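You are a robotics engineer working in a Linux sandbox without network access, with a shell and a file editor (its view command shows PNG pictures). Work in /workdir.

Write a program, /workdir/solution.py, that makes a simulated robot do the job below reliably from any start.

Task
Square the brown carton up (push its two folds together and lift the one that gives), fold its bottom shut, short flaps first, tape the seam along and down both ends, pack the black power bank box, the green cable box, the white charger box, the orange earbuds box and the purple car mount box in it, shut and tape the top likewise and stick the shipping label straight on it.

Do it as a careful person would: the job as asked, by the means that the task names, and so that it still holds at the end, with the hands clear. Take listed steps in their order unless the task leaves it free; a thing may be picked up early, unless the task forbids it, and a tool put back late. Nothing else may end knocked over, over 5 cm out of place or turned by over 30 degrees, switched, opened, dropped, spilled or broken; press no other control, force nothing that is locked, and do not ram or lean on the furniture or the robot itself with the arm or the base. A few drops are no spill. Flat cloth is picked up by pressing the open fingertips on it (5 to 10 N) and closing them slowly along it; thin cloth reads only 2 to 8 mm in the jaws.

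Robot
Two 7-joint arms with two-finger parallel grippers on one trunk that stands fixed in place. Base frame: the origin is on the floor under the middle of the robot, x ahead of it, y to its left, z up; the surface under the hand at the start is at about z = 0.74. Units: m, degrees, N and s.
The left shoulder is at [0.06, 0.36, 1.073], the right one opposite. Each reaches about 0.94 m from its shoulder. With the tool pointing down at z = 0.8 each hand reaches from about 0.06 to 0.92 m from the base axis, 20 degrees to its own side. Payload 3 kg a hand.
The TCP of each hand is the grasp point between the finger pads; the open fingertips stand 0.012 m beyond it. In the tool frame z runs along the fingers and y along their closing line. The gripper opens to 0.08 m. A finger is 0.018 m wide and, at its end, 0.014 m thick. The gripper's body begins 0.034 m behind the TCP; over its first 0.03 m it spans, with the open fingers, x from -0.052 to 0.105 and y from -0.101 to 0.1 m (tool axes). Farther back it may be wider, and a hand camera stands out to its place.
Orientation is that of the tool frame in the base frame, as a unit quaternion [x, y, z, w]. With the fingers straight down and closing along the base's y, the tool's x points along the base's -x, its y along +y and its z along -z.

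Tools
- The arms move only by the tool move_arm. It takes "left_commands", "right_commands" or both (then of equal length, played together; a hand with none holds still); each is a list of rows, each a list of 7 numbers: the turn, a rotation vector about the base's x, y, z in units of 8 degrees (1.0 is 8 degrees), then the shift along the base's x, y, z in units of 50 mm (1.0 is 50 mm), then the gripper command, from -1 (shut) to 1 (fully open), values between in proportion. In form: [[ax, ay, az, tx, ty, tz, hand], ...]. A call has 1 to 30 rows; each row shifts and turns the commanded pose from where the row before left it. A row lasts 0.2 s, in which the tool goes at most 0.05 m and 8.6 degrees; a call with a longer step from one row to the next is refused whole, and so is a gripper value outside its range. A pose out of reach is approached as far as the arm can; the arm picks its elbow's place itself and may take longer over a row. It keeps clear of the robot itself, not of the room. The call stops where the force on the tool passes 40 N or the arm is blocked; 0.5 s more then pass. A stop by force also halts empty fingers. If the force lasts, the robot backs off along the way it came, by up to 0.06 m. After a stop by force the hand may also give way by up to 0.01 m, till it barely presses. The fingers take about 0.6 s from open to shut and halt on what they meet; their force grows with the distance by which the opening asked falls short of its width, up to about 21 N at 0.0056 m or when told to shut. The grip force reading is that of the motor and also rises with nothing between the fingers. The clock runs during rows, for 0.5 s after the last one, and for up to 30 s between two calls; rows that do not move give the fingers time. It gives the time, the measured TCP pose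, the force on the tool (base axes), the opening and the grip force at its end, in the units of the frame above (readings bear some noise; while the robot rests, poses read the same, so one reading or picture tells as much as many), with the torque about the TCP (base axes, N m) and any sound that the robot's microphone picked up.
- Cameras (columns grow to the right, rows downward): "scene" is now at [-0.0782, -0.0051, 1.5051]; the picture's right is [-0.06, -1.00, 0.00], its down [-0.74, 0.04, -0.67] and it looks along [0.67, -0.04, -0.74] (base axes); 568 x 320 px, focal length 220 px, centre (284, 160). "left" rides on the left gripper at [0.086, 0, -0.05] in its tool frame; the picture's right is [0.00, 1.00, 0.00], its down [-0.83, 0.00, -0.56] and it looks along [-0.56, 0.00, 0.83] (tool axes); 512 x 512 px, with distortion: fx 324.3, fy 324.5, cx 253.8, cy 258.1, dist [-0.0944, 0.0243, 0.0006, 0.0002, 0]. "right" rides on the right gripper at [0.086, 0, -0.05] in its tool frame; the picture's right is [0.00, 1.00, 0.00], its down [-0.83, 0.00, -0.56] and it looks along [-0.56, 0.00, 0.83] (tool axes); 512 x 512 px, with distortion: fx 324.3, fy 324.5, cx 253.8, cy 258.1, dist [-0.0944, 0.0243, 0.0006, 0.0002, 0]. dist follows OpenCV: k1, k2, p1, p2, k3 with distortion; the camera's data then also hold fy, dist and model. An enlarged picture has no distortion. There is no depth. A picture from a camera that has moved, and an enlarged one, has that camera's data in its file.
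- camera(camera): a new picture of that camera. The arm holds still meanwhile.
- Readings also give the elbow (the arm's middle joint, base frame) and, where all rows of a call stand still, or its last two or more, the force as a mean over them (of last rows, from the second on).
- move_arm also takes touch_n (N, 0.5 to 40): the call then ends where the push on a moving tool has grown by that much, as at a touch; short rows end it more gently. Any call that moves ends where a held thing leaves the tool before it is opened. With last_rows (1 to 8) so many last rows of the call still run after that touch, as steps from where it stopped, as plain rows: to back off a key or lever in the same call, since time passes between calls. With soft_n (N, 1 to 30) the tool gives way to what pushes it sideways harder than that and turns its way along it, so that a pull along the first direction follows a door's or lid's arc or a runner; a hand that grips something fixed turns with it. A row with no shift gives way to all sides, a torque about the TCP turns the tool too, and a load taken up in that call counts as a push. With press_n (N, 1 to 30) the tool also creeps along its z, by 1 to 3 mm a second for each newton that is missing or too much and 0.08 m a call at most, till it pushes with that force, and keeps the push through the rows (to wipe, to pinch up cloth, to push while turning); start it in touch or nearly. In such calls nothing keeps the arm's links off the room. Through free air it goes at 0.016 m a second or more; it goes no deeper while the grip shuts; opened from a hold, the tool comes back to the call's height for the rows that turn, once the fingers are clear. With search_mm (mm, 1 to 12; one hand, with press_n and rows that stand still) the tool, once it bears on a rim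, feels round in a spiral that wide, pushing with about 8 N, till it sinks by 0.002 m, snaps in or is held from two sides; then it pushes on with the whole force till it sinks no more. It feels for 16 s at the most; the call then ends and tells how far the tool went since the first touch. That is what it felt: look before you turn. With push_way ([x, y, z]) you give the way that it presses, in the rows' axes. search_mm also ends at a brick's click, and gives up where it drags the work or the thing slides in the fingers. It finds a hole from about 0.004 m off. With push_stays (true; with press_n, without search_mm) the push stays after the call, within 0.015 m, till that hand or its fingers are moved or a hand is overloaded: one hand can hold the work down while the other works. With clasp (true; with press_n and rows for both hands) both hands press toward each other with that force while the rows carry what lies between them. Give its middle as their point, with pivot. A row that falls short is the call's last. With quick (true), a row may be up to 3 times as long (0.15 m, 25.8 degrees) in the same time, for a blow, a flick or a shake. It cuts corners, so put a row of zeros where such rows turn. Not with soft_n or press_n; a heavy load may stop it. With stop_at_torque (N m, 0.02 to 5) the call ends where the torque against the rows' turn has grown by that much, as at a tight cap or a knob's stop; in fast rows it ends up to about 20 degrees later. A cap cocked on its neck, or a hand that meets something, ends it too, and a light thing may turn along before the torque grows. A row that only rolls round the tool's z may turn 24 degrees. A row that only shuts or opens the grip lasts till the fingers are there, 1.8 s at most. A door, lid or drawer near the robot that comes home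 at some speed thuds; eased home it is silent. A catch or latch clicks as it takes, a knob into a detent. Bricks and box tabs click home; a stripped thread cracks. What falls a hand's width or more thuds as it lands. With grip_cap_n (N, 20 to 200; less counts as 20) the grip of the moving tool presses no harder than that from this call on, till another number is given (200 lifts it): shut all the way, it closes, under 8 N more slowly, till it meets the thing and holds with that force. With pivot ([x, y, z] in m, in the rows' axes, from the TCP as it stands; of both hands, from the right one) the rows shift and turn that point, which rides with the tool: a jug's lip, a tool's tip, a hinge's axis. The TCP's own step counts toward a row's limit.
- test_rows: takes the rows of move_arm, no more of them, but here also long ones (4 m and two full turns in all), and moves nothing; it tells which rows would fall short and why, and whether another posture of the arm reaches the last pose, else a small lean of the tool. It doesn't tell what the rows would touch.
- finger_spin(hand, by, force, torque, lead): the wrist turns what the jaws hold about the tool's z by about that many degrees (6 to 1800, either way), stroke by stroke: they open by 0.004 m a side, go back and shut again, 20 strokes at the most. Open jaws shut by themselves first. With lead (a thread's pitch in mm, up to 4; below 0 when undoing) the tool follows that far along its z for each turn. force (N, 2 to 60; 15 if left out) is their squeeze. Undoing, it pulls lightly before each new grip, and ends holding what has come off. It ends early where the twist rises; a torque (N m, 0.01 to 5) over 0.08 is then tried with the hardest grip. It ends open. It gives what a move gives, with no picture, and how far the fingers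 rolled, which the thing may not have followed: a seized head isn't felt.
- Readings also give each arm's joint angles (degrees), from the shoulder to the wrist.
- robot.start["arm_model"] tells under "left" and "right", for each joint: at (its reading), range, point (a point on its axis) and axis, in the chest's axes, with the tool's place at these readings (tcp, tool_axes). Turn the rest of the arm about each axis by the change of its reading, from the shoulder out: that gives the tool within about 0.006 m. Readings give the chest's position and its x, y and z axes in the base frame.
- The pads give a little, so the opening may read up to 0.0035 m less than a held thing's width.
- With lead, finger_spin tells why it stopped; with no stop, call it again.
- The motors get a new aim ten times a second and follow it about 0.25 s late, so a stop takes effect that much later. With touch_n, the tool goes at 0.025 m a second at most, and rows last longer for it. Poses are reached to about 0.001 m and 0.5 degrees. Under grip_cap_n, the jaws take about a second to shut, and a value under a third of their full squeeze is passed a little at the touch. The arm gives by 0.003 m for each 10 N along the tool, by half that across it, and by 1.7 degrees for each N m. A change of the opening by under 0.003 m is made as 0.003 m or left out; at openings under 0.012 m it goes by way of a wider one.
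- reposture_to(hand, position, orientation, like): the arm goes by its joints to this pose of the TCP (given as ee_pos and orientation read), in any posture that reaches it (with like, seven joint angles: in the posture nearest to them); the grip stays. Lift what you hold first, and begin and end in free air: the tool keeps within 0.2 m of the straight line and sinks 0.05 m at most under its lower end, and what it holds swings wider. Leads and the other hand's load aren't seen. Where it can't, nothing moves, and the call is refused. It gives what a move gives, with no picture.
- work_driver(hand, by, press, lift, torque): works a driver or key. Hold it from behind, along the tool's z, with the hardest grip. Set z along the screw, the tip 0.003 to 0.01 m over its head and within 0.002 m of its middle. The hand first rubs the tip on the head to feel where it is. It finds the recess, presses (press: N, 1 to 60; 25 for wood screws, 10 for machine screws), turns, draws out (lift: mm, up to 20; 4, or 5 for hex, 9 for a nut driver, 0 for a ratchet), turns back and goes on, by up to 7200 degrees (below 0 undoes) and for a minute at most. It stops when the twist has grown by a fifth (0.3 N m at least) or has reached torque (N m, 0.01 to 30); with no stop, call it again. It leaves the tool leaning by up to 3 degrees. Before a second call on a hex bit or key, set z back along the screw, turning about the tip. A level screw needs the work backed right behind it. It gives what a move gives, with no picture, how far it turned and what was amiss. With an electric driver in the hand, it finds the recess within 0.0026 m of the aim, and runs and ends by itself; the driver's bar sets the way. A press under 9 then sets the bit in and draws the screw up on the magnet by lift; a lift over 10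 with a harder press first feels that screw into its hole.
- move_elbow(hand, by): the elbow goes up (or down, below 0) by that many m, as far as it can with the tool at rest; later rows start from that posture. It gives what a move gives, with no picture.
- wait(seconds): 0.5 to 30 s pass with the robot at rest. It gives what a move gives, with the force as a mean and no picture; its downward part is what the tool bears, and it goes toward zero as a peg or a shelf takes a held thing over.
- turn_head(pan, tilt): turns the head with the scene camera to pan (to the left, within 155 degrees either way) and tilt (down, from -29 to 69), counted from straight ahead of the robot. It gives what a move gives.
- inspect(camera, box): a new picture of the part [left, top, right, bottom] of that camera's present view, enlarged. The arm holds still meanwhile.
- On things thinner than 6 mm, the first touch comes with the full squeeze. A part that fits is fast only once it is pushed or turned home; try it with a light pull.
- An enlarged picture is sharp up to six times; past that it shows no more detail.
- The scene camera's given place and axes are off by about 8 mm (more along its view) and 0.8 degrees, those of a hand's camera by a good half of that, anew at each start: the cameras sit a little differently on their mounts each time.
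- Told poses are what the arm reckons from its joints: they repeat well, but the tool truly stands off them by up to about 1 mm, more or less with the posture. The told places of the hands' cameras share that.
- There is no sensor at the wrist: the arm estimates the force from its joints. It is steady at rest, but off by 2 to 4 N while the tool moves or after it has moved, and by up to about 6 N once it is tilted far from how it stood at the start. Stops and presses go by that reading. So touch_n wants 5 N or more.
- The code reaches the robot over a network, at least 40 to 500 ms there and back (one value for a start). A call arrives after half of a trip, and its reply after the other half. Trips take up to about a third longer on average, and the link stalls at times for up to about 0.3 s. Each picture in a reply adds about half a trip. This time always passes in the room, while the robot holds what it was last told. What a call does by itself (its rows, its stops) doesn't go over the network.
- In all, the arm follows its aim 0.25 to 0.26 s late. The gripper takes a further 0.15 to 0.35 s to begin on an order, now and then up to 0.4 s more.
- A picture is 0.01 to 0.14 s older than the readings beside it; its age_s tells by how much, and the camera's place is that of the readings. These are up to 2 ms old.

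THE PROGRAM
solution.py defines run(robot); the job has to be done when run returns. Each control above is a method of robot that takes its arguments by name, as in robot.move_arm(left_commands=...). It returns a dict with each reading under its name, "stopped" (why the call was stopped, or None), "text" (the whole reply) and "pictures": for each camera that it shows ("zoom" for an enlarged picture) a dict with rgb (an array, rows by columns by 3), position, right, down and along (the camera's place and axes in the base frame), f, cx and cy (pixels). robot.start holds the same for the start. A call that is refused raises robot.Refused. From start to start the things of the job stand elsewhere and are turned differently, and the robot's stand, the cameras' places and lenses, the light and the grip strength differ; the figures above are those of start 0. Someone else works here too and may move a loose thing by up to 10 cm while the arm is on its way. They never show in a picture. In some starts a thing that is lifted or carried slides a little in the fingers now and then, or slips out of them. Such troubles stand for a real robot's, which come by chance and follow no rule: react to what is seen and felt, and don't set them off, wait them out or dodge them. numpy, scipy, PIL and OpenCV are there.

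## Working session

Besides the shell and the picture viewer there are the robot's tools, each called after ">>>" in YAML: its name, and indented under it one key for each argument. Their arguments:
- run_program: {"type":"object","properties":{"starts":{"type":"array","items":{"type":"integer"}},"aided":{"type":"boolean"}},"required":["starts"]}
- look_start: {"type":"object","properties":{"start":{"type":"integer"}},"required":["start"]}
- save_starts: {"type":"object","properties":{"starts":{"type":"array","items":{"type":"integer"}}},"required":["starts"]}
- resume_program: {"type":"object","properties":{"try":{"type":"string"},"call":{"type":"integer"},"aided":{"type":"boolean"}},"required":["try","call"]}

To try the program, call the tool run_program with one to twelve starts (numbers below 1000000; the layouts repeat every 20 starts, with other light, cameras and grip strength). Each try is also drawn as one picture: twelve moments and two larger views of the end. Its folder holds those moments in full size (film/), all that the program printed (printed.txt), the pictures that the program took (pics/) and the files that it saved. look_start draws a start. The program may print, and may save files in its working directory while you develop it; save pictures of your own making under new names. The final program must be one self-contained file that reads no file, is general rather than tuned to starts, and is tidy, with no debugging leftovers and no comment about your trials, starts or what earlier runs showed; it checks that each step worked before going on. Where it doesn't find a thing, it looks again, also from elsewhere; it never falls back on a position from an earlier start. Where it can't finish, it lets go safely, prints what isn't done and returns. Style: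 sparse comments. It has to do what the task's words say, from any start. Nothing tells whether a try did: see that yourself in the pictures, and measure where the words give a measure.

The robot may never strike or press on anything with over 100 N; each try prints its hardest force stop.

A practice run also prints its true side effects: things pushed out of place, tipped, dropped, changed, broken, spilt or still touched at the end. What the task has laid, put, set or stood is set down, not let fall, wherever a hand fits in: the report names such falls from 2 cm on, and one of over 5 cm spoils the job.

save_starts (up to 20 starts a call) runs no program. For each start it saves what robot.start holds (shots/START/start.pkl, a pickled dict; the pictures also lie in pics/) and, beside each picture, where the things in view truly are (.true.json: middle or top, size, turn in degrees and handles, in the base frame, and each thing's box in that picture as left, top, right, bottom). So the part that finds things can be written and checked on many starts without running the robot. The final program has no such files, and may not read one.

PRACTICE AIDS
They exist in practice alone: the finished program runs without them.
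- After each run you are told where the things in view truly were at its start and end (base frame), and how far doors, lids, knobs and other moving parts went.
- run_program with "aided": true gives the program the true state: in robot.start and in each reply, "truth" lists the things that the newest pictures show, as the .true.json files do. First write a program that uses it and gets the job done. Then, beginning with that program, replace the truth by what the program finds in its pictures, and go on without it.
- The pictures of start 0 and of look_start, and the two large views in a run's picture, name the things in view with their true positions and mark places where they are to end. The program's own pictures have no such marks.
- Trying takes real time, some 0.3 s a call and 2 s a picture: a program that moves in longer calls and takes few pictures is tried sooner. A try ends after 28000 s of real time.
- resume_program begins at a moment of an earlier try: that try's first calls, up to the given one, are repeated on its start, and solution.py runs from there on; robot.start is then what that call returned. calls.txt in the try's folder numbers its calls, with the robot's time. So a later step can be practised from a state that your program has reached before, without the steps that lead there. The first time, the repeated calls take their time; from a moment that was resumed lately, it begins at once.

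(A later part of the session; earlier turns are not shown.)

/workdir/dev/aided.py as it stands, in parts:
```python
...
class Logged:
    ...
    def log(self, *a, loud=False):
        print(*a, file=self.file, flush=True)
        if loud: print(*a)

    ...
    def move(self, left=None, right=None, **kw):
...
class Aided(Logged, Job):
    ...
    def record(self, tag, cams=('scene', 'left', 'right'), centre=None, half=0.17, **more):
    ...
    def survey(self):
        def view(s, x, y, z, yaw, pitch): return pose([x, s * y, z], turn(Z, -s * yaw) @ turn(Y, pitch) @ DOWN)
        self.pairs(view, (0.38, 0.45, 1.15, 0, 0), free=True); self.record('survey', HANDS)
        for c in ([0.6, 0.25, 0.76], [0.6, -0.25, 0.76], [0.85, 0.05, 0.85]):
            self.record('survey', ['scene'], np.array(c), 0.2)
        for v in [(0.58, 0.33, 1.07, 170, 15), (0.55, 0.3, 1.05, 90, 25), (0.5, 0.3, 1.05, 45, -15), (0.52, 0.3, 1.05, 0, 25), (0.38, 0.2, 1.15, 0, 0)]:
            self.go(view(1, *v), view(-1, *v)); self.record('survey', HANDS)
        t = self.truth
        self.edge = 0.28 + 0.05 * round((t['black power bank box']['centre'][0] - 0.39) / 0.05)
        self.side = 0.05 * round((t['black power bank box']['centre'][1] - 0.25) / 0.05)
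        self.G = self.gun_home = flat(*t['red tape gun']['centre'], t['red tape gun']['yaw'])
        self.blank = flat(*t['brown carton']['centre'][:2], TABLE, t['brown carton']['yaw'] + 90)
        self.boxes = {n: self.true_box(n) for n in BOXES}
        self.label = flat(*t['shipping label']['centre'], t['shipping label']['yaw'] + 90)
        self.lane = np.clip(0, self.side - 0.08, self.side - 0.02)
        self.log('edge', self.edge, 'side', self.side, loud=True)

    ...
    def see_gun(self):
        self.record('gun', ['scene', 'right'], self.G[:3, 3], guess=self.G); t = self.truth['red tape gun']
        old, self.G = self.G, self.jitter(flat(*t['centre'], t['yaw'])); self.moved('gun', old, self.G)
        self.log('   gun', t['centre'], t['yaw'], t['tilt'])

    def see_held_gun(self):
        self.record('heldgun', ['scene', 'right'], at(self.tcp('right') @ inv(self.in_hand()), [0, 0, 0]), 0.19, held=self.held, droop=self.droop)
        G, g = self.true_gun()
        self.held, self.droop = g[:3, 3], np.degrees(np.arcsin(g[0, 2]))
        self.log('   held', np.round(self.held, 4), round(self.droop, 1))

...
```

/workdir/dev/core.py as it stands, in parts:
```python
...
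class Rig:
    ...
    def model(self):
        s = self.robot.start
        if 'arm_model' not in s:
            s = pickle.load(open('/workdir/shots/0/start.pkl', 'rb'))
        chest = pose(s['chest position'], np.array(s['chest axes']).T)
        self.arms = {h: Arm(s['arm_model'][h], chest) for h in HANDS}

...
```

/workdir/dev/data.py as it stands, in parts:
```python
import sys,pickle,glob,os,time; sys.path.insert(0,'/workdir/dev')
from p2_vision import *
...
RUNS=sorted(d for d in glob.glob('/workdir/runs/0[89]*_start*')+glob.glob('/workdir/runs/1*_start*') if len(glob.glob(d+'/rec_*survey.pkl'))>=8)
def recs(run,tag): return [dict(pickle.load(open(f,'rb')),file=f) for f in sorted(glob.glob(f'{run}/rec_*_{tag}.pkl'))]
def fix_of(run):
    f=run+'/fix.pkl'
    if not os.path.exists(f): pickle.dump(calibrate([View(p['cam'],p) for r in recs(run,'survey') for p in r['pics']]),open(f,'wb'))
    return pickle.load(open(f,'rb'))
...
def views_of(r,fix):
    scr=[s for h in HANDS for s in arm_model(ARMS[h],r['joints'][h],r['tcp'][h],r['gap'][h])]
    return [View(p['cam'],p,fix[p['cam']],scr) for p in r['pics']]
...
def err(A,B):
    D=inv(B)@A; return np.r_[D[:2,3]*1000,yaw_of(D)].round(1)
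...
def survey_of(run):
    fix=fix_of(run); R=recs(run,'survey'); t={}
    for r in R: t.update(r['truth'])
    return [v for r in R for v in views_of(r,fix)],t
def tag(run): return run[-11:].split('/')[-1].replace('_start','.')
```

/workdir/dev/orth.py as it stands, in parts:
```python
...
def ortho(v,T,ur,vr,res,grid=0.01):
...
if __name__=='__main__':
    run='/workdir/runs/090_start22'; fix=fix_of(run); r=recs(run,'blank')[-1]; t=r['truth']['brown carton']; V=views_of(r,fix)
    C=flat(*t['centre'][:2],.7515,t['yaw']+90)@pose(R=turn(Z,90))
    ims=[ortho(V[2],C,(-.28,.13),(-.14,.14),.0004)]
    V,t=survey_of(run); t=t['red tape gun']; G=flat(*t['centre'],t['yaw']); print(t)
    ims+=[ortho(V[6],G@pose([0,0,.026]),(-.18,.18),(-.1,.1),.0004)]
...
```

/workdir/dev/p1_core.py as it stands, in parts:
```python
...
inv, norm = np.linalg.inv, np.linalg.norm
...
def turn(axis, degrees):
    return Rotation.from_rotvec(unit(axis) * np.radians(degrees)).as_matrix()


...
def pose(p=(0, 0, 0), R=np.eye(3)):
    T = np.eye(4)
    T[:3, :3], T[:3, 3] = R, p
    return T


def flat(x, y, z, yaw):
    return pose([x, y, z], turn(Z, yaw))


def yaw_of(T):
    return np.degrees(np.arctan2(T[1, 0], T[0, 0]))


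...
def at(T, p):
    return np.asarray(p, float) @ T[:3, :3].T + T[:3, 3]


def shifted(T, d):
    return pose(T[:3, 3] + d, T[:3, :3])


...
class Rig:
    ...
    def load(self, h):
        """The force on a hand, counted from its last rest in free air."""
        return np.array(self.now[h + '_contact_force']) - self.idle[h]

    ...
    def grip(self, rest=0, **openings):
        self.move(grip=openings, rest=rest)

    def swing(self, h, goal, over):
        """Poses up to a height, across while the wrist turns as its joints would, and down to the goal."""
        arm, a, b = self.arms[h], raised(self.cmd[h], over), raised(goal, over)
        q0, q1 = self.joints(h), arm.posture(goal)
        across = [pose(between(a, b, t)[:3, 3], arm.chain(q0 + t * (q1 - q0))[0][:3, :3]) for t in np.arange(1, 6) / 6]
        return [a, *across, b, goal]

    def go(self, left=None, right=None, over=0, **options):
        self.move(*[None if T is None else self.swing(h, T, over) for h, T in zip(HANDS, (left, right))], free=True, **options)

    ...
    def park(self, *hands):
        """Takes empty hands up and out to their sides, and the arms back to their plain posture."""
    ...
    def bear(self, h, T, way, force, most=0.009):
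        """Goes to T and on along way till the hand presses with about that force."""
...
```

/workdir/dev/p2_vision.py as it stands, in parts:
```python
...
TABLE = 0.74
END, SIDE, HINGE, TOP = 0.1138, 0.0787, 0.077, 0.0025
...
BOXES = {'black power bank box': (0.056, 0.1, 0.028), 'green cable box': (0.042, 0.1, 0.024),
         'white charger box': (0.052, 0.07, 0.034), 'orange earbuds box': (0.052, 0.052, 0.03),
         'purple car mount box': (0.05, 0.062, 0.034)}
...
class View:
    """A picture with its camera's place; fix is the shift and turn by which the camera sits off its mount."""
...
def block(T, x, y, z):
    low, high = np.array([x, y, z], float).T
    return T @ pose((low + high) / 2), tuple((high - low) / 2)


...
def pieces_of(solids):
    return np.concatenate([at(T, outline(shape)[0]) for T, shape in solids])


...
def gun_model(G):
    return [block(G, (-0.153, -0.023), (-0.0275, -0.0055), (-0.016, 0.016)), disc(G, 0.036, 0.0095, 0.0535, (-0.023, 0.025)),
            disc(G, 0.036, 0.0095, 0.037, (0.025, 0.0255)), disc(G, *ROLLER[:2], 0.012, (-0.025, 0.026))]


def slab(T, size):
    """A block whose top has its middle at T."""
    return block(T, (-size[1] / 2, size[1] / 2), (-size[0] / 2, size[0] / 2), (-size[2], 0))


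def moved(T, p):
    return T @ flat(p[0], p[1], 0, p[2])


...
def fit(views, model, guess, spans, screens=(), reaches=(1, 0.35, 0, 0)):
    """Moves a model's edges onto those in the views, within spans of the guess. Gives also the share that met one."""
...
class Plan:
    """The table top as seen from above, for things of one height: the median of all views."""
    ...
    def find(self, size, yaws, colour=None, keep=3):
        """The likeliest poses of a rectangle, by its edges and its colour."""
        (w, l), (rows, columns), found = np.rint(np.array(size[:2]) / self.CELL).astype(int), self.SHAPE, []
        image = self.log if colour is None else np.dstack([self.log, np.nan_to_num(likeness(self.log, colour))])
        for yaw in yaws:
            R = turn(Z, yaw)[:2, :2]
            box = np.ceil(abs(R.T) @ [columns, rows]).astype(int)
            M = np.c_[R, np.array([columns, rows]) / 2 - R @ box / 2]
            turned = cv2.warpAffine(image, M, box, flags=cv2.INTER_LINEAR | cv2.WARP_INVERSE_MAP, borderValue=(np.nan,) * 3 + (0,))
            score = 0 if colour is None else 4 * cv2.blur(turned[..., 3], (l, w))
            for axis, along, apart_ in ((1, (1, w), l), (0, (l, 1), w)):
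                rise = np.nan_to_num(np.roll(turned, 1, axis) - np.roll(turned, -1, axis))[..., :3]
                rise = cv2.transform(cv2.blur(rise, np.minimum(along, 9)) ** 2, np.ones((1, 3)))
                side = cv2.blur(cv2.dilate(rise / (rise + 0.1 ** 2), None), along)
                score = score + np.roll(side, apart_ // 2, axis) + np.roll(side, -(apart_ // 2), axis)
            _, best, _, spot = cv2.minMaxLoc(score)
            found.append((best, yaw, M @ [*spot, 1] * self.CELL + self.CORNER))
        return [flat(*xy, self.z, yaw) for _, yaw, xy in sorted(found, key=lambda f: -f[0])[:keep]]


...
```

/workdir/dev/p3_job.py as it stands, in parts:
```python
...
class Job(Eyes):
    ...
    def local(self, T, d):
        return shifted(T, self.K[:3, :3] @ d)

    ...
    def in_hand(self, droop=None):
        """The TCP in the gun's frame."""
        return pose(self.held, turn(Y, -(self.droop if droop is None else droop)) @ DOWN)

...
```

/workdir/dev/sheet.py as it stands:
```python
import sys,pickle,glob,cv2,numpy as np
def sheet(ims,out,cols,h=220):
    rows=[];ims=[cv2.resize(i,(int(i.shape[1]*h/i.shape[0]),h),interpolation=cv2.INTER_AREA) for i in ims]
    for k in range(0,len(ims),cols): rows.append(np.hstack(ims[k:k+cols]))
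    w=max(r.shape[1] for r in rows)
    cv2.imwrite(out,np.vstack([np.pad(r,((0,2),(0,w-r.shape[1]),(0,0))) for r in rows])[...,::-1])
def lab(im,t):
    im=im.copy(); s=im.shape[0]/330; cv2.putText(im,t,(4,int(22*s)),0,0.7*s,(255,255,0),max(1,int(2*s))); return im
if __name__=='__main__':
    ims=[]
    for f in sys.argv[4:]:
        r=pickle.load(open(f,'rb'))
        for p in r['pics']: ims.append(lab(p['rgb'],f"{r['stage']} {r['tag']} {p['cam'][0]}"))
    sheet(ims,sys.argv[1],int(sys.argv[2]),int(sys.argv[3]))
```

View /workdir/tmp/m.png

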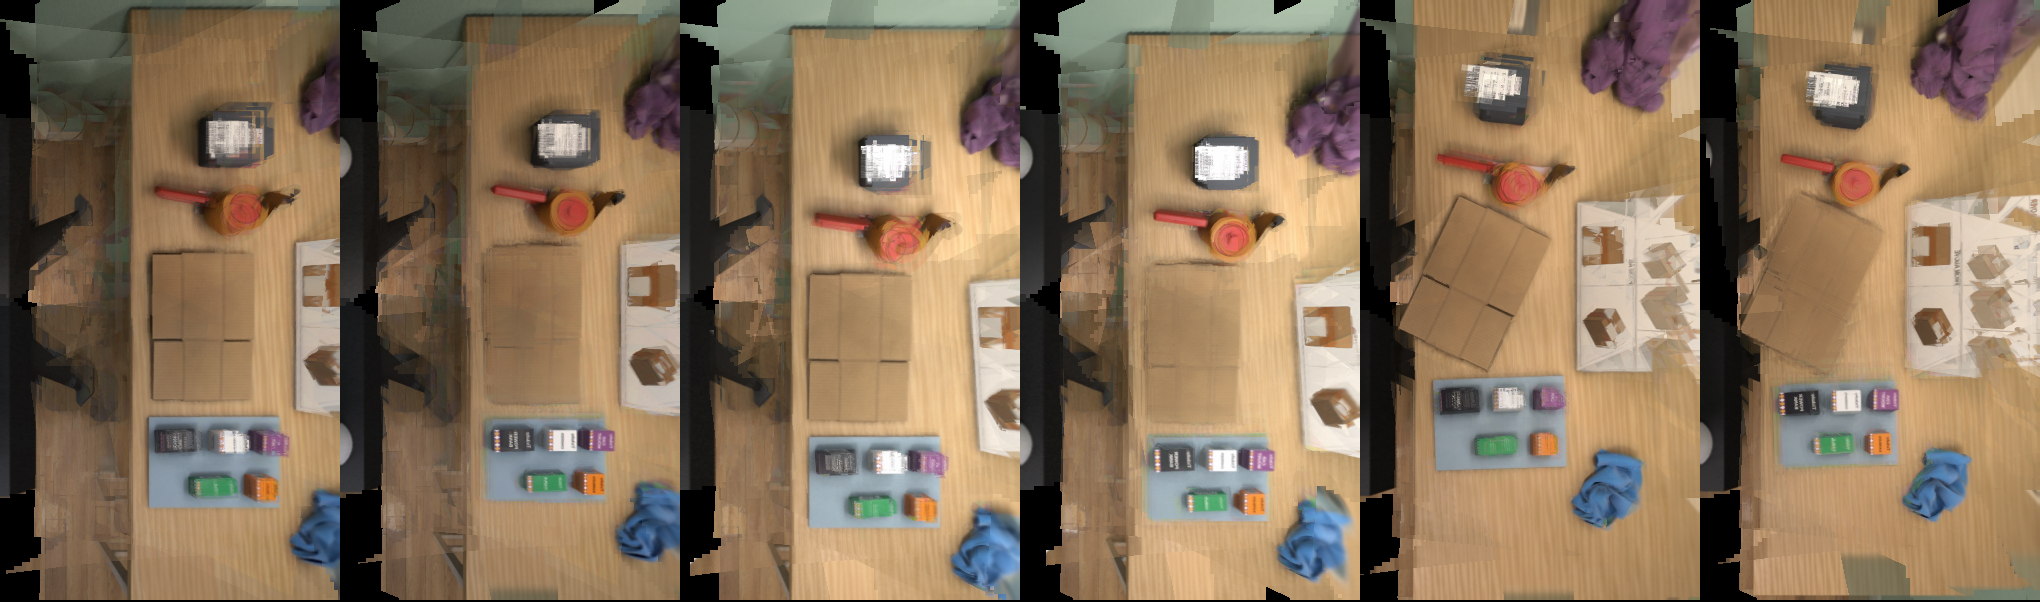

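```bash
cd /workdir; python3 - <<'E'
s=open('dev/p2_vision.py').read()
s=s.replace("""            score = 0 if colour is None else 4 * cv2.blur(turned[..., 3], (l, w))
""","""            score = 0
            if colour:
                inside, around = (cv2.boxFilter(turned[..., 3], -1, (l + k, w + k), normalize=False) for k in (0, 8))
                score = 4 * (inside / (l * w) - (around - inside) / (8 * (l + w + 8)))
""")
open('dev/p2_vision.py','w').write(s)
E
cat > tmp/a.py <<'E'
import sys; sys.path.insert(0,'/workdir/dev')
from data import *
def settle(V,T,model,spans=(.008,.008,3)):
    p,q=fit(V,lambda p:model(moved(T,p)),[0,0,0],spans); return moved(T,p),round(q,2)
def e180(A,B):
    e=err(A,B); e[2]=(e[2]+90)%180-90; return e
for run in RUNS:
    if '088' in run: continue
    V,t=survey_of(run); t0=time.time(); o=tag(run)
    P=Plan(V,.749); c=P.find((.37,.253),range(-45,46,3))
    C=flat(*t['brown carton']['centre'][:2],TABLE,t['brown carton']['yaw']+90)
    T,q=settle(V,c[0]@pose([0,.075,-.009]),blank_model); o+=f' C{err(T,C)}{q}'
    c=P.find((.23,.33),range(-45,46,3),'blue'); T,q=settle(V,c[0],lambda T:[slab(T,(.23,.33,.008))]); o+=f' M{T[:2,3].round(3)}{yaw_of(T):.0f} {q}'
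    P=Plan(V,.779)
    for n,size in BOXES.items():
        c=P.find(size,range(-90,90,10),n.split()[0]); c[0][2,3]=.748+size[2]
        T,q=settle(V,c[0],lambda T:[slab(T,size)],(.005,.005,6)); o+=f" {n[0]}{e180(T,flat(*t[n]['centre'],t[n]['yaw']+90))}{q}"
    c=P.find((.022,.13),range(-90,90,5),'red'); G=flat(*t['red tape gun']['centre'],t['red tape gun']['yaw'])
    c[0][2,3]=.769; T,q=settle(V,c[0]@pose([.088,.0165,0]),gun_model); o+=f' G{err(T,G)}{q}'
    P=Plan(V,.8155); c=P.find((.076,.114),range(-90,90,5),'white'); L=flat(*t['shipping label']['centre'],t['shipping label']['yaw']+90)
    T,q=settle(V,c[0],lambda T:[slab(T,(.076,.114,0))]); o+=f' L{err(T,L)}{q}'
    print(' '.join(o.split()).replace('[ ','['),round(time.time()-t0,1))
E
python3 tmp/a.py
```

```text
087.20 C[-1.2 -1.1 -0.3]0.59 M[0.591 0.304]0 0.74 b[132.9 -710.4 -4.7]0.36 g[13.2 -0.8 -0.3]0.65 w[-0.1 -1. 0.2]0.76 o[-0.4 -1. 0.2]0.84 p[-0.2 -0.9 -0.2]0.86 G[-0.9 -1.4 0.3]0.76 L[0.1 -0.9 -0.4]0.89 6.5
087.23 C[359.2 43.4 -0. ]0.47 M[0.583 0.25 ]2 0.72 b[132.1 -699.1 -6.4]0.34 g[14.5 -0.8 0.2]0.63 w[0.5 -0.6 0.3]0.78 o[0.3 -0.8 0. ]0.83 p[1.7 5.4 -89.3]0.54 G[0.3 -1.1 0.8]0.79 L[1.2 -0.5 0.1]0.94 6.3
087.24 C[-1. 0.5 -0. ]0.59 M[0.685 0.406]-0 0.76 b[14. 0.6 -0.1]0.64 g[-0. 0.2 0.2]0.8 w[0.8 0.5 0.3]0.76 o[-0.7 -0.2 0.2]0.8 p[-0.2 0.2 -0.1]0.82 G[-0.4 -0.3 0.7]0.74 L[0.6 0.1 -0. ]0.83 6.2
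087.29 C[-0.4 -1.6 0. ]0.55 M[0.581 0.451]3 0.75 b[0.6 -0.6 -0.1]0.8 g[0. -1. 0.]0.8 w[1.1 0.1 0.1]0.78 o[-0.2 -0.3 -0.3]0.8 p[0.5 0.1 0. ]0.81 G[-0.3 -2.1 0.2]0.74 L[0.1 -1.3 -0.4]0.88 6.2
087.35 C[0.2 0.4 -0.2]0.6 M[0.636 0.453]0 0.75 b[0.9 -0.5 0.2]0.81 g[0.8 -0.8 0.2]0.83 w[1.2 -0.6 0.4]0.83 o[0.4 -0.9 0.4]0.83 p[0.8 -0.5 0.2]0.86 G[2.5 1.4 0. ]0.77 L[1.5 0.8 0.1]0.92 6.4
087.38 C[-0.5 1.3 -0.1]0.65 M[0.69 0.307]2 0.75 b[86.1 -705.6 0.3]0.35 g[13.2 1. -0.3]0.71 w[0.2 1.1 -0.2]0.79 o[-0.8 0.4 -0.2]0.86 p[0.6 6.9 88.7]0.57 G[0.4 1.3 0. ]0.79 L[-0.7 2. -0.1]0.93 6.5
090.21 C[-1.2 0.4 0.1]0.58 M[0.525 0.309]-7 0.69 b[264.8 -695.7 13.7]0.36 g[-0. -0.5 0.3]0.79 w[0.4 -0.4 0.4]0.77 o[0.1 -0.9 0.7]0.83 p[0.2 -0.6 0.4]0.83 G[-1. -0.4 0.4]0.76 L[-0.6 0.2 0. ]0.9 6.7
090.22 C[-0.9 1.3 -0.3]0.61 M[0.635 0.405]0 0.74 b[-0.1 0.9 0.3]0.8 g[14. 0.8 -0.3]0.66 w[0.2 0.8 0.2]0.78 o[-0.5 0.6 0.1]0.83 p[-0.6 0.8 0. ]0.85 G[-1.7 0.8 0.3]0.76 L[-1.5 2. 0. ]0.9 6.6
090.25 C[0.7 -0.3 -0.1]0.56 M[0.541 0.302]-4 0.69 b[166.4 -699. 4.3]0.37 g[0.6 -0.5 0. ]0.78 w[0.8 -0.5 0. ]0.78 o[-0. 0. 0.2]0.82 p[-0. -0.5 -0.2]0.84 G[-0.8 -0.6 -0.1]0.76 L[0.9 0.4 -0.4]0.92 6.3
090.26 C[0.3 0.5 -0.3]0.58 M[0.69 0.408]-1 0.74 b[0.9 0.1 -0.2]0.79 g[14.7 0.1 -0.6]0.65 w[1.3 0.7 0.2]0.78 o[0.5 -0.8 0.4]0.8 p[0.2 0.6 0.1]0.84 G[-0.1 0. 0.7]0.78 L[0.2 0.8 0.3]0.9 6.4
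090.27 C[365.6 -2.4 -4.6]0.45 M[0.63 0.305]-5 0.73 b[0.6 -1.3 -0.6]0.78 g[14.3 -1. -0.8]0.64 w[1.5 -0.3 0.1]0.75 o[-0.5 -1. 0.1]0.82 p[1.6 -6.7 89.7]0.6 G[0.8 -0.6 0.3]0.78 L[0.8 0.6 -0. ]0.91 6.4
090.30 C[-0.4 1. 0.2]0.6 M[0.523 0.303]5 0.7 b[0.3 0.3 -0.1]0.8 g[0.8 0.1 0.1]0.78 w[0.5 -0.7 0. ]0.76 o[0.4 0.2 -0.2]0.8 p[0.9 -0.1 -0.2]0.85 G[-1.1 -1.2 0.1]0.76 L[-0.8 -0.4 -0.1]0.92 6.6
090.31 C[-1.2 0.5 -0.1]0.63 M[0.635 0.355]0 0.73 b[13.5 0.2 0.1]0.7 g[13.8 0.5 -0.2]0.66 w[0.2 0.3 0.1]0.79 o[-0.3 0.2 0.3]0.85 p[-0.2 0.5 0. ]0.87 G[-1.3 0.2 0.3]0.77 L[-0.7 0.9 -0.1]0.93 6.6
090.32 C[-2.1 -0.8 0.2]0.58 M[0.541 0.351]0 0.65 b[170.5 -708.8 6.5]0.46 g[-1.8 -1.4 0.6]0.76 w[-0.6 -0.9 0.5]0.76 o[-2.2 -1.7 0.7]0.8 p[-1.7 -1.1 0.3]0.84 G[-2.7 -1.3 0.2]0.74 L[-1. -1.1 -0.3]0.89 6.8
090.43 C[355.9 47.2 0.5]0.43 M[0.58 0.251]2 0.71 b[152.5 -709.7 -15.6]0.33 g[-1.6 0.6 0. ]0.78 w[-0.9 0.8 0.3]0.74 o[-1.8 0.9 0.2]0.82 p[-1.4 1.6 -0.1]0.84 G[-1.4 -1. 0.8]0.75 L[-0.2 -0.3 0.2]0.85 6.5
090.44 C[-0.9 0.1 -0.4]0.62 M[0.685 0.405]0 0.75 b[14. 0.3 -0.4]0.68 g[0.2 -0.1 0.2]0.84 w[0.5 0.1 0.2]0.8 o[-0.1 -0.5 0. ]0.84 p[-0.2 0. 0. ]0.87 G[0.3 -0.7 0.2]0.8 L[-0.8 0.7 -0.1]0.93 6.5
090.55 C[-0.1 1. -0.3]0.55 M[0.637 0.454]0 0.73 b[1.1 0.2 0.5]0.75 g[15.5 -0.3 -0.1]0.62 w[1.4 -0.2 0.2]0.77 o[0.6 -0.8 0. ]0.77 p[0.7 -0.3 0. ]0.81 G[-0. 0.7 0.2]0.76 L[0.4 1. -0. ]0.89 6.4
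090.57 C[0.7 -1.3 -0.1]0.59 M[0.497 0.306]-2 0.7 b[154.9 -708.2 -1.9]0.32 g[0.4 -0.7 0.2]0.81 w[0. -0.8 0.3]0.77 o[0.4 -0.5 0.3]0.82 p[0.9 -0.7 -0.1]0.85 G[0.1 -1.1 -0. ]0.78 L[1.3 -0.8 -0.2]0.95 6.5
```

```bash
cd /workdir; cat > tmp/a.py <<'E'
import sys; sys.path.insert(0,'/workdir/dev')
from data import *
from orth import ortho
def trueK(r):
    t=r['truth']['brown carton inside']; return flat(*t['top'][:2],r['guess'][2,3],(t['yaw']+90)%180-90)
ims=[]
for run in RUNS:
    if '090' not in run: continue
    fix=fix_of(run); row=[]
    for r in recs(run,'carton'):
        if r['stage'] in (11,13,27):
            K=trueK(r); v=views_of(r,fix)[0]
            W=K@pose([-END,0,0],np.column_stack([-Y,Z,-X]))
            row.append(lab(ortho(v,W,(-.05,.05),(-.11,.01),.0005),f"{tag(run)[4:]} s{r['stage']}"))
    ims+=row
sheet(ims,'tmp/m.png',9,240)
E
python3 tmp/a.py; for s in 21 25 32 57 43 44 22 55 31; do echo -n "$s: "; for k in 7 23; do dev/lg 090_start$s $k $k mark | sed -E 's/.*mark \[([^]]*)\] M[^ ]* tw([0-9.]*)(.*)/\1 tw\2\3/' | awk -F', ' '{printf "z%s/%s %s | ", $2,$5,$6}' | sed 's/0.0 tw/tw/g; s/  */ /g'; echo; done; done | cut -c1-330
```

```text
21: z-0.058/2.0 tw0.0 | z-0.058/3.0 tw0.0 | z-0.058/4.0 tw1.0 | z-0.058/5.0 tw2.3 | z-0.04/6.5 tw3.2 rip | z0.0025/9.0 tw1.0 rip | z0.0025/0.0 0.014 tw0.0 | 
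z-0.058/2.0 tw0.0 rip | z-0.058/3.0 tw1.0 | z-0.058/4.0 tw1.0 | z-0.058/5.0 tw2.3 | z-0.04/6.5 tw5.5 snap | z0.0025/9.0 tw0.0 rip | z0.0025/0.0 0.014 tw0.0 | 
25: z-0.058/2.0 tw0.0 | z-0.058/3.0 tw0.0 | z-0.058/4.0 tw0.6 | z-0.058/5.0 tw1.6 | z-0.04/6.5 tw3.9 rip | z0.0025/9.0 tw0.0 rip | z0.0025/0.0 0.014 tw0.0 | 
z-0.058/2.0 tw0.6 rip | z-0.058/3.0 tw1.6 | z-0.04/4.5 tw4.5 snap | z0.0025/7.0 tw6.1 rip | z0.0025/0.0 0.014 tw0.0 | 
32: z-0.058/2.0 tw0.0 | z-0.058/3.0 tw0.0 | z-0.058/4.0 tw0.0 | z-0.058/5.0 tw1.0 | z-0.058/6.0 tw2.3 | z-0.04/7.5 tw3.2 rip | z0.0025/10.0 tw1.0 rip | z0.0025/0.0 0.014 tw0.0 | 
z-0.058/2.0 tw1.0 rip | z-0.058/3.0 tw1.0 | z-0.058/4.0 tw1.9 | z-0.04/5.5 tw4.2 snap | z0.0025/8.0 tw3.2 rip | z0.0025/0.0 0.014 tw1.0 | 
57: z-0.058/2.0 tw1.6 | z-0.04/3.5 tw3.2 rip | z0.0025/6.0 tw0.0 rip | z0.0025/0.0 0.014 tw0.0 | 
z-0.058/2.0 tw0.0 rip | z-0.058/3.0 tw0.6 | z-0.058/4.0 tw1.6 | z-0.04/5.5 tw3.9 snap | z0.0025/8.0 tw0.6 rip | z0.0025/0.0 0.014 tw0.0 | 
43: z-0.058/2.0 tw0.0 | z-0.058/3.0 tw0.6 | z-0.058/4.0 tw1.3 | z-0.04/5.5 tw3.2 rip | z0.0025/8.0 tw1.9 rip | z0.0025/0.0 0.014 tw0.0 | 

44: z-0.058/2.0 tw0.0 | z-0.058/3.0 tw0.0 | z-0.058/4.0 tw1.3 | z-0.04/5.5 tw1.3 rip | z0.0025/8.0 tw2.6 rip | z0.0025/0.0 0.014 tw0.0 | 

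22: z-0.058/2.0 tw0.0 | z-0.058/3.0 tw0.6 | z-0.058/4.0 tw1.6 | z-0.04/5.5 tw3.2 rip | z0.0025/8.0 tw0.3 rip | z0.0025/0.0 0.014 tw0.0 | 

55: z-0.058/2.0 tw0.0 | z-0.058/3.0 tw0.0 | z-0.058/4.0 tw1.0 | z-0.058/5.0 tw1.9 | z-0.04/6.5 tw2.9 rip | z0.0025/9.0 tw1.0 rip | z0.0025/0.0 0.014 tw0.0 | 

31: z-0.058/2.0 tw0.0 | z-0.058/3.0 tw0.0 | z-0.058/4.0 tw0.6 | z-0.058/5.0 tw1.3 | z-0.04/6.5 tw2.3 rip | z0.0025/9.0 tw2.3 rip | z0.0025/0.0 0.014 tw0.0 | 
```

View /workdir/tmp/m.png

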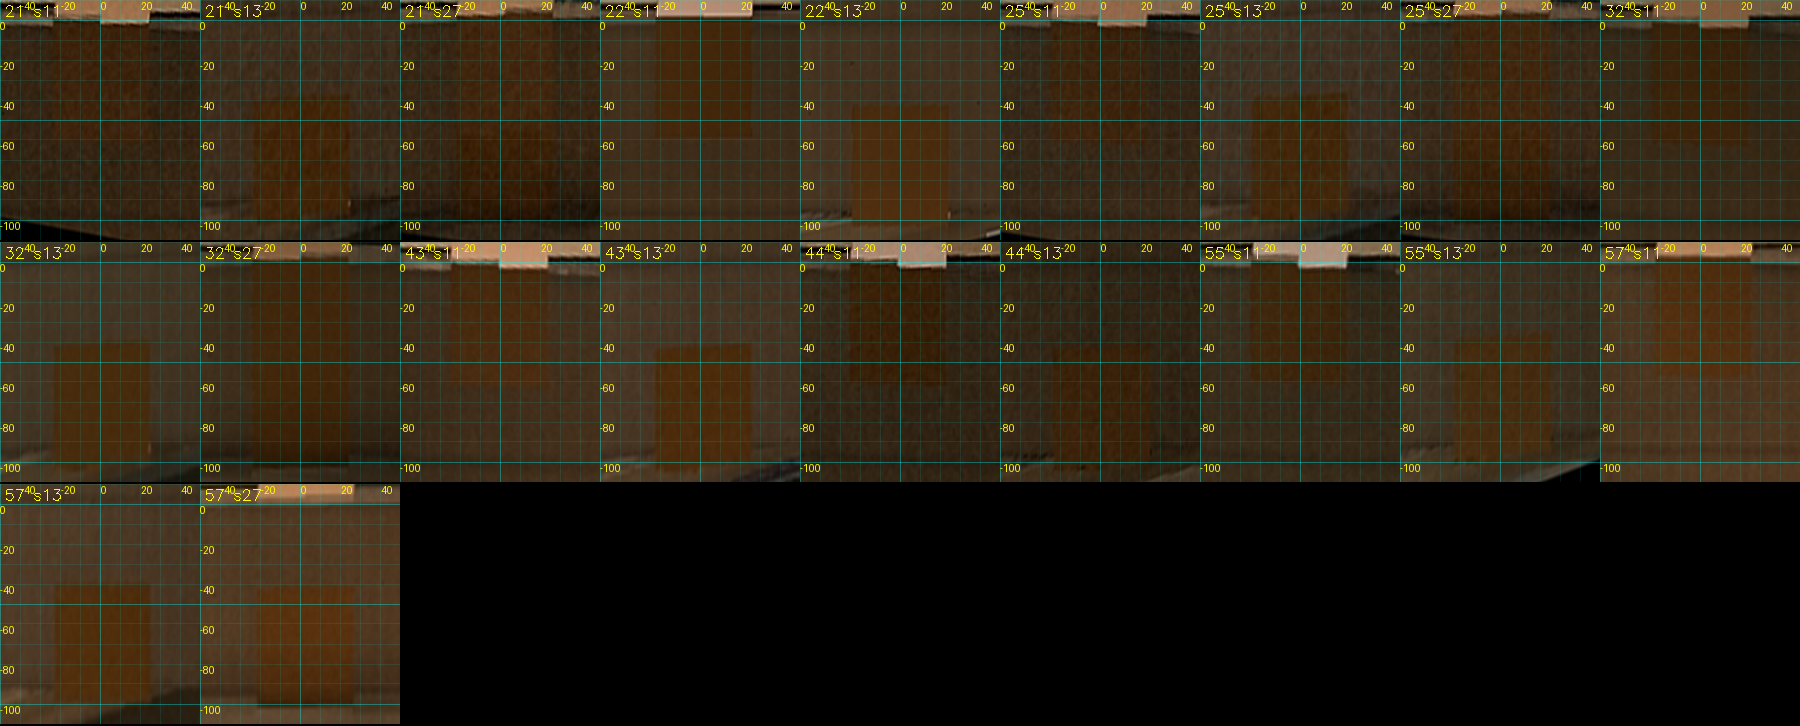

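```bash
cd /workdir; cat > tmp/a.py <<'E'
import sys,json; sys.path.insert(0,'/workdir/dev')
from data import *
from orth import ortho
from PIL import Image
def trueK(r):
    t=r['truth']['brown carton inside']; return flat(*t['top'][:2],.843,(t['yaw']+90)%180-90)
ims=[]
for s in (21,25,32,57):
    run=f'/workdir/runs/090_start{s}'; fix=fix_of(run); K=trueK(recs(run,'stucklabel')[0])
    f=sorted(glob.glob(run+'/pics/*_left.png'))[-1]; p=json.load(open(f[:-3]+'json')); p['rgb']=np.array(Image.open(f).convert('RGB'))
    if 'f' not in p: print(p)
    v=View('left',p,fix['left']); W=K@pose([END,0,0],np.column_stack([Y,Z,X]))
    ims+=[lab(v.rgb,str(s)),np.clip(ortho(v,W,(-.05,.05),(-.11,.01),.0004)*1.8,0,255).astype(np.uint8)]
sheet(ims,'tmp/m.png',4,420)
E
python3 tmp/a.py; for s in 57 21; do dev/lg 090_start$s 26 26 | cut -c1-150; done
```

```text
===== 26 tape_near_end 20:10:35
#362 t598 tape_near_end:266 | r [0.702,0.056,1.011] e[1,0,2] 1d F[1.4,1.1,8.3] g22.0 rip
      mark [0.05, 0.0025, 0.0, 22.0, -2.5, 0.0] M0.54 tw0.0 rip 
#363 t603 tape_near_end:267 | r [0.563,0.06,1.004] e[0,1,1] 1d F[2.4,0.8,8.2] g23.0 rip, rip, rip
      mark [-0.095, 0.0025, 0.0, 25.0, -4.0, 0.0] M0.67 tw3.2 rip, rip, rip 
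#364 t608 tape_near_end:268 | r [0.436,0.064,1.026] e[-1,1,-1] 1d F[-0.2,-0.1,3.1] g23.5 
      mark [-0.1138, 0.0025, -90.0, -8.0, -6.3, 0.0] M0.53 tw4.8  
#365 t613 tape_near_end:269 | r [0.344,0.066,0.991] e[-1,1,-2] 1d F[-0.5,1.1,0.5] g24.3 
      mark [-0.1138, -0.012, -90.0, -38.0, -7.7, 0.0] M0.62 tw7.4  
#366 t617 tape_near_end:270 | r [0.277,0.069,0.913] e[-2,1,-2] 1d F[-3.2,0.8,1.7] g24.5 
      mark [-0.1138, -0.032, -90.0, -66.0, -9.7, 0.0] M0.63 tw8.1  
#367 t619 tape_near_end:271 | r [0.283,0.068,0.895] e[-3,1,-2] 1d F[-4.8,0.8,2.0] g25.3 
      mark [-0.1138, -0.06, -90.0, -62.0, -12.0, 0.0] M0.75 tw10.6  
#368 t621 tape_near_end:273 | r [0.306,0.068,0.918] e[-2,1,-2] 1d F[-2.9,0.8,-1.7] g25.5 
      mark [-0.1138, -0.06, -90.0, -52.0, -12.0, 0.0] M0.72 tw11.3  
#369 t623 tape_near_end:273 | r [0.319,0.067,0.928] e[-2,1,-2] 1d F[-1.9,1.3,-0.7] g25.5 
      mark [-0.1138, -0.06, -90.0, -47.0, -12.0, 0.0] M0.47 tw11.3  
#370 t624 tape_near_end:273 | r [0.328,0.067,0.936] e[-3,1,-1] 1d F[-3.8,1.3,0.7] g25.5 snap
      mark [-0.1138, -0.06, -90.0, -43.0, -12.0, 0.0] M0.51 tw11.3 snap 
#371 t626 tape_near_end:275 | r [0.326,0.066,1.047] e[-1,0,-2] 1d F[0.1,0.8,-0.8] g24.5 q[-1,-2,40,154,124,84,-17] 
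#372 t628 tape_near_end:276 | l [0.557,0.232,0.978] e[0,0,0] 0d F[-0.4,-1.5,-0.5] g70.0 q[-108,-2,116,133,37,49,-108] 
===== 27 return_gun 20:12:15
===== 26 tape_near_end 20:13:34
#363 t740 tape_near_end:266 | r [0.75,0.052,1.009] e[0,1,3] 1d F[0.5,0.1,9.7] g22.1 rip
      mark [0.05, 0.0025, 0.0, 22.0, -2.5, 0.0] M0.2 tw0.0 rip 
#364 t746 tape_near_end:267 | r [0.612,0.056,1.002] e[-1,-1,1] 1d F[1.3,1.0,8.6] g22.8 rip, rip, rip
      mark [-0.095, 0.0025, 0.0, 25.0, -4.0, 0.0] M0.16 tw2.3 rip, rip, rip 
#365 t751 tape_near_end:268 | r [0.486,0.06,1.024] e[-2,-1,-1] 1d F[-1.6,0.6,3.8] g23.1 
      mark [-0.1138, 0.0025, -90.0, -8.0, -6.3, 0.0] M0.0 tw3.2  
#366 t756 tape_near_end:269 | r [0.395,0.063,0.991] e[-1,-1,-1] 1d F[0.5,2.2,2.0] g23.8 rip
      mark [-0.1138, -0.012, -90.0, -38.0, -7.7, 0.0] M0.03 tw5.5 rip 
#367 t761 tape_near_end:270 | r [0.328,0.065,0.913] e[-2,-1,-2] 1d F[-3.5,2.0,2.4] g24.1 rip
      mark [-0.1138, -0.032, -90.0, -66.0, -9.7, 0.0] M0.04 tw6.5 rip 
#368 t763 tape_near_end:271 | r [0.335,0.064,0.895] e[-3,-1,-1] 2d F[-6.1,0.1,3.2] g24.5 rip, snap, rip
      mark [-0.1138, -0.06, -90.0, -62.0, -12.0, 0.0] M0.24 tw7.7 rip, snap, rip 
#369 t766 tape_near_end:273 | r [0.358,0.063,0.918] e[-2,-2,-1] 2d F[-3.8,0.2,-0.3] g24.8 
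      mark [-0.1138, -0.06, -90.0, -52.0, -12.0, 0.0] M0.14 tw8.7  
#370 t768 tape_near_end:273 | r [0.37,0.063,0.927] e[-2,-1,-2] 2d F[-4.4,-0.5,0.4] g24.8 
      mark [-0.1138, -0.06, -90.0, -47.0, -12.0, 0.0] M0.2 tw8.7  
#371 t769 tape_near_end:273 | r [0.381,0.063,0.934] e[-2,-1,-2] 2d F[-5.1,1.7,0.5] g25.2 
      mark [-0.1138, -0.06, -90.0, -43.0, -12.0, 0.0] M0.26 tw10.0  
#372 t771 tape_near_end:273 | r [0.391,0.062,0.941] e[-2,-1,-2] 2d F[-5.6,1.0,2.2] g25.2 snap
      mark [-0.1138, -0.06, -90.0, -39.0, -12.0, 0.0] M0.23 tw10.0 snap 
#373 t774 tape_near_end:275 | r [0.378,0.063,1.047] e[-1,-1,-1] 0d F[0.8,0.1,-0.7] g24.1 q[-6,2,41,147,120,80,-15] 
#374 t776 tape_near_end:276 | l [0.608,0.228,0.979] e[0,0,0] 0d F[0.1,0.1,1.1] g70.0 q[-69,46,82,124,-28,48,-64] 
===== 27 return_gun 20:15:38
```

View /workdir/tmp/m.png

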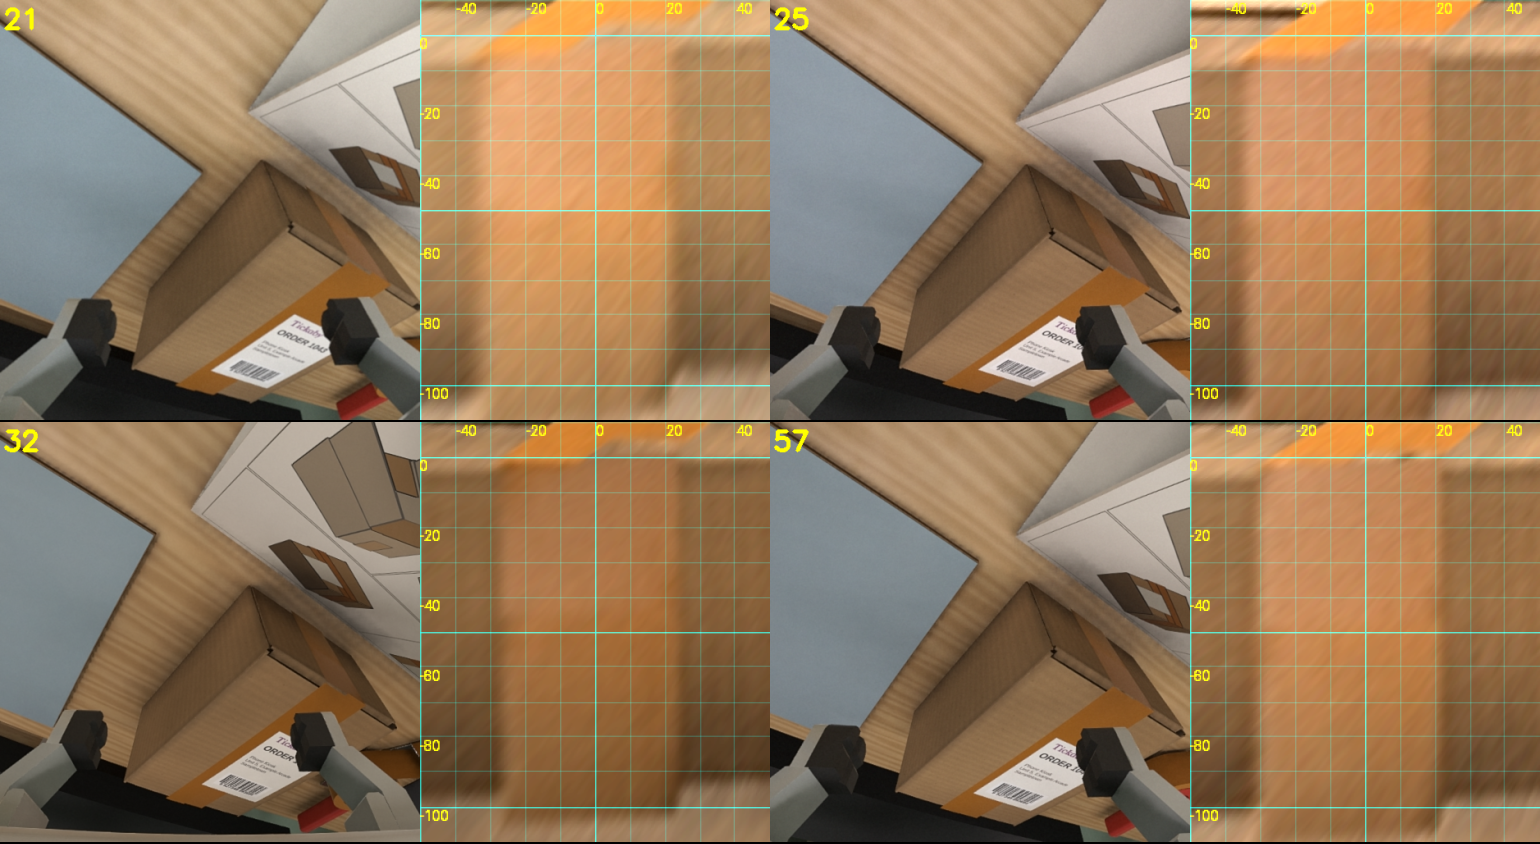

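```bash
cd /workdir
cat > solution.py <<'E'
import sys; sys.path.insert(0,'/workdir/dev')
from aided import *

class T(Aided):
    def carry(self, goal):
        way = self.swing('right', goal, 0)[1:-1]
        gun = pieces_of(gun_model(inv(self.in_hand()))).reshape(-1, 3)
        hand = pieces_of([block(np.eye(4), (-0.05, 0.03), (-0.103, 0.103), (-0.11, -0.034))]).reshape(-1, 3)
        way = [shifted(T, Z * max(0, TABLE + 0.03 - at(T, gun)[:, 2].min(), TABLE + 0.09 - at(T, hand)[:, 2].min())) for T in way]
        self.move(right=way, free=True)

    def cycle(self, cap):
        def grasp(roll, w=0):
            return self.G @ pose(self.held + w * Z, turn(X, roll) @ self.in_hand()[:3, :3])
        self.held, self.droop = np.array([-0.033, -0.0165, 0.0]), -9
        self.go(right=shifted(grasp(-10), 0.1 * Z), over=0.9, grip=dict(right=0.055))
        self.see_gun()
        room = min(norm((at(self.feeder, [x, 0.06, 0]) - at(grasp(0), [x2, y, 0]))[:2]) for x in np.linspace(-.06, .06, 13) for x2 in (-.03, .03) for y in (-.101, -.09))
        self.log('room', room, loud=False)
        if self.first:
            self.move(right=[shifted(grasp(-10), 0.08 * Z), grasp(-10, 0.006)], speed=0.1)
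            self.move(grip=dict(right=0), rest=3, grip_cap_n=22)
            self.G = self.G @ pose(0.025 * Y)
            self.move(right=grasp(-10, 0.006), speed=0.05, rest=1)
            self.grip(right=0.05, rest=1)
            self.move(right=shifted(grasp(-10), 0.1 * Z), free=True)
            self.see_gun(); self.first = False
            self.home = self.G
        self.move(right=[shifted(grasp(0), 0.06 * Z), grasp(0)], speed=0.1, rest=1)
        self.move(grip=dict(right=0), rest=5, grip_cap_n=cap)
        self.log('   force', self.now['right_grasp_force'])
        self.move(right=shifted(grasp(0), 0.05 * Z), speed=0.06)
        spot = flat(np.clip(self.G[0, 3], 0.52, 0.6), self.G[1, 3] - 0.02, TABLE, -45)
        def stand(z, droop):
            return self.gun(0, 0, -10, frame=spot @ pose(z * Z, turn(X, -22)), droop=droop)
        self.carry(stand(0.05, 0))
        self.see_held_gun(); o = [round(self.droop)]
        if self.droop > -5:
            self.move(right=stand(0.032, self.droop), speed=0.1, free=True)
            self.bear('right', stand(0.018, self.droop), -Z, 8)
            pressed = self.cmd['right'] @ inv(stand(0, self.droop))
            self.move(right=pressed @ stand(0, -8), spin=25, rest=2)
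            self.move(right=stand(0.06, -8), speed=0.06, free=True)
            self.droop = -9
            self.see_held_gun()
        self.K = flat(min(self.edge + 0.12, 0.585), self.lane, 0.843 if self.n % 2 else 0.917, -10)
        far = self.gun(END + 0.03, -0.05, 45)
        self.carry(self.local(far, -0.14 * Y))
        self.move(right=far, speed=0.12, free=True)
        self.see_held_gun(); o += [round(self.droop), np.round(self.held * 1000).astype(int).tolist()]
        self.move(right=self.local(far, -0.14 * Y))
        spot = self.home @ self.in_hand(0)
        self.carry(shifted(spot, 0.06 * Z))
        self.move(right=spot, speed=0.04, rest=3)
        self.grip(right=0.05, rest=3)
        self.move(right=shifted(spot, 0.12 * Z), speed=0.1, free=True)
        self.G = self.home
        self.see_gun()
        return o

def run(robot):
    b = T(robot); b.stage = 0; t = b.truth
    b.park('left'); b.record('x', ['scene'], np.array([.6, -.2, .76]), .5)
    b.edge = 0.28 + 0.05 * round((t['red tape gun']['centre'][0] - 0.48) / 0.05)
    b.side = 0.05 * round((t['red tape gun']['centre'][1] + 0.328) / 0.05)
    b.lane = np.clip(0, b.side - 0.08, b.side - 0.02)
    b.G = flat(*t['red tape gun']['centre'], t['red tape gun']['yaw']); b.first = True
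    b.feeder = flat(*t['shipping label']['centre'], t['shipping label']['yaw'] + 90) @ pose(0.03 * X)
    out = []
    for b.n in range(6):
        b.log('===== ', b.n)
        try:
            out.append(b.cycle(200))
        except Stuck as e:
            out.append(f'#{b.calls} ' + str(e)[:70])
            try:
                b.grip(right=0.055); b.park('right'); b.record('dropped', ['scene', 'right'], np.array([.6, -.2, .76]), .3)
            except Stuck as e: out.append(str(e)[:50]); break
            g = t['red tape gun']; out.append((g['centre'], g['yaw'], g['tilt']))
            if g['tilt'] > 10: break
            b.G = flat(*g['centre'], g['yaw'])
    print(b.now['right_grasp_force'], str(out).replace(' ', ''), b.events)
E
python3 -c "import solution"
```

```text
(no output)
```

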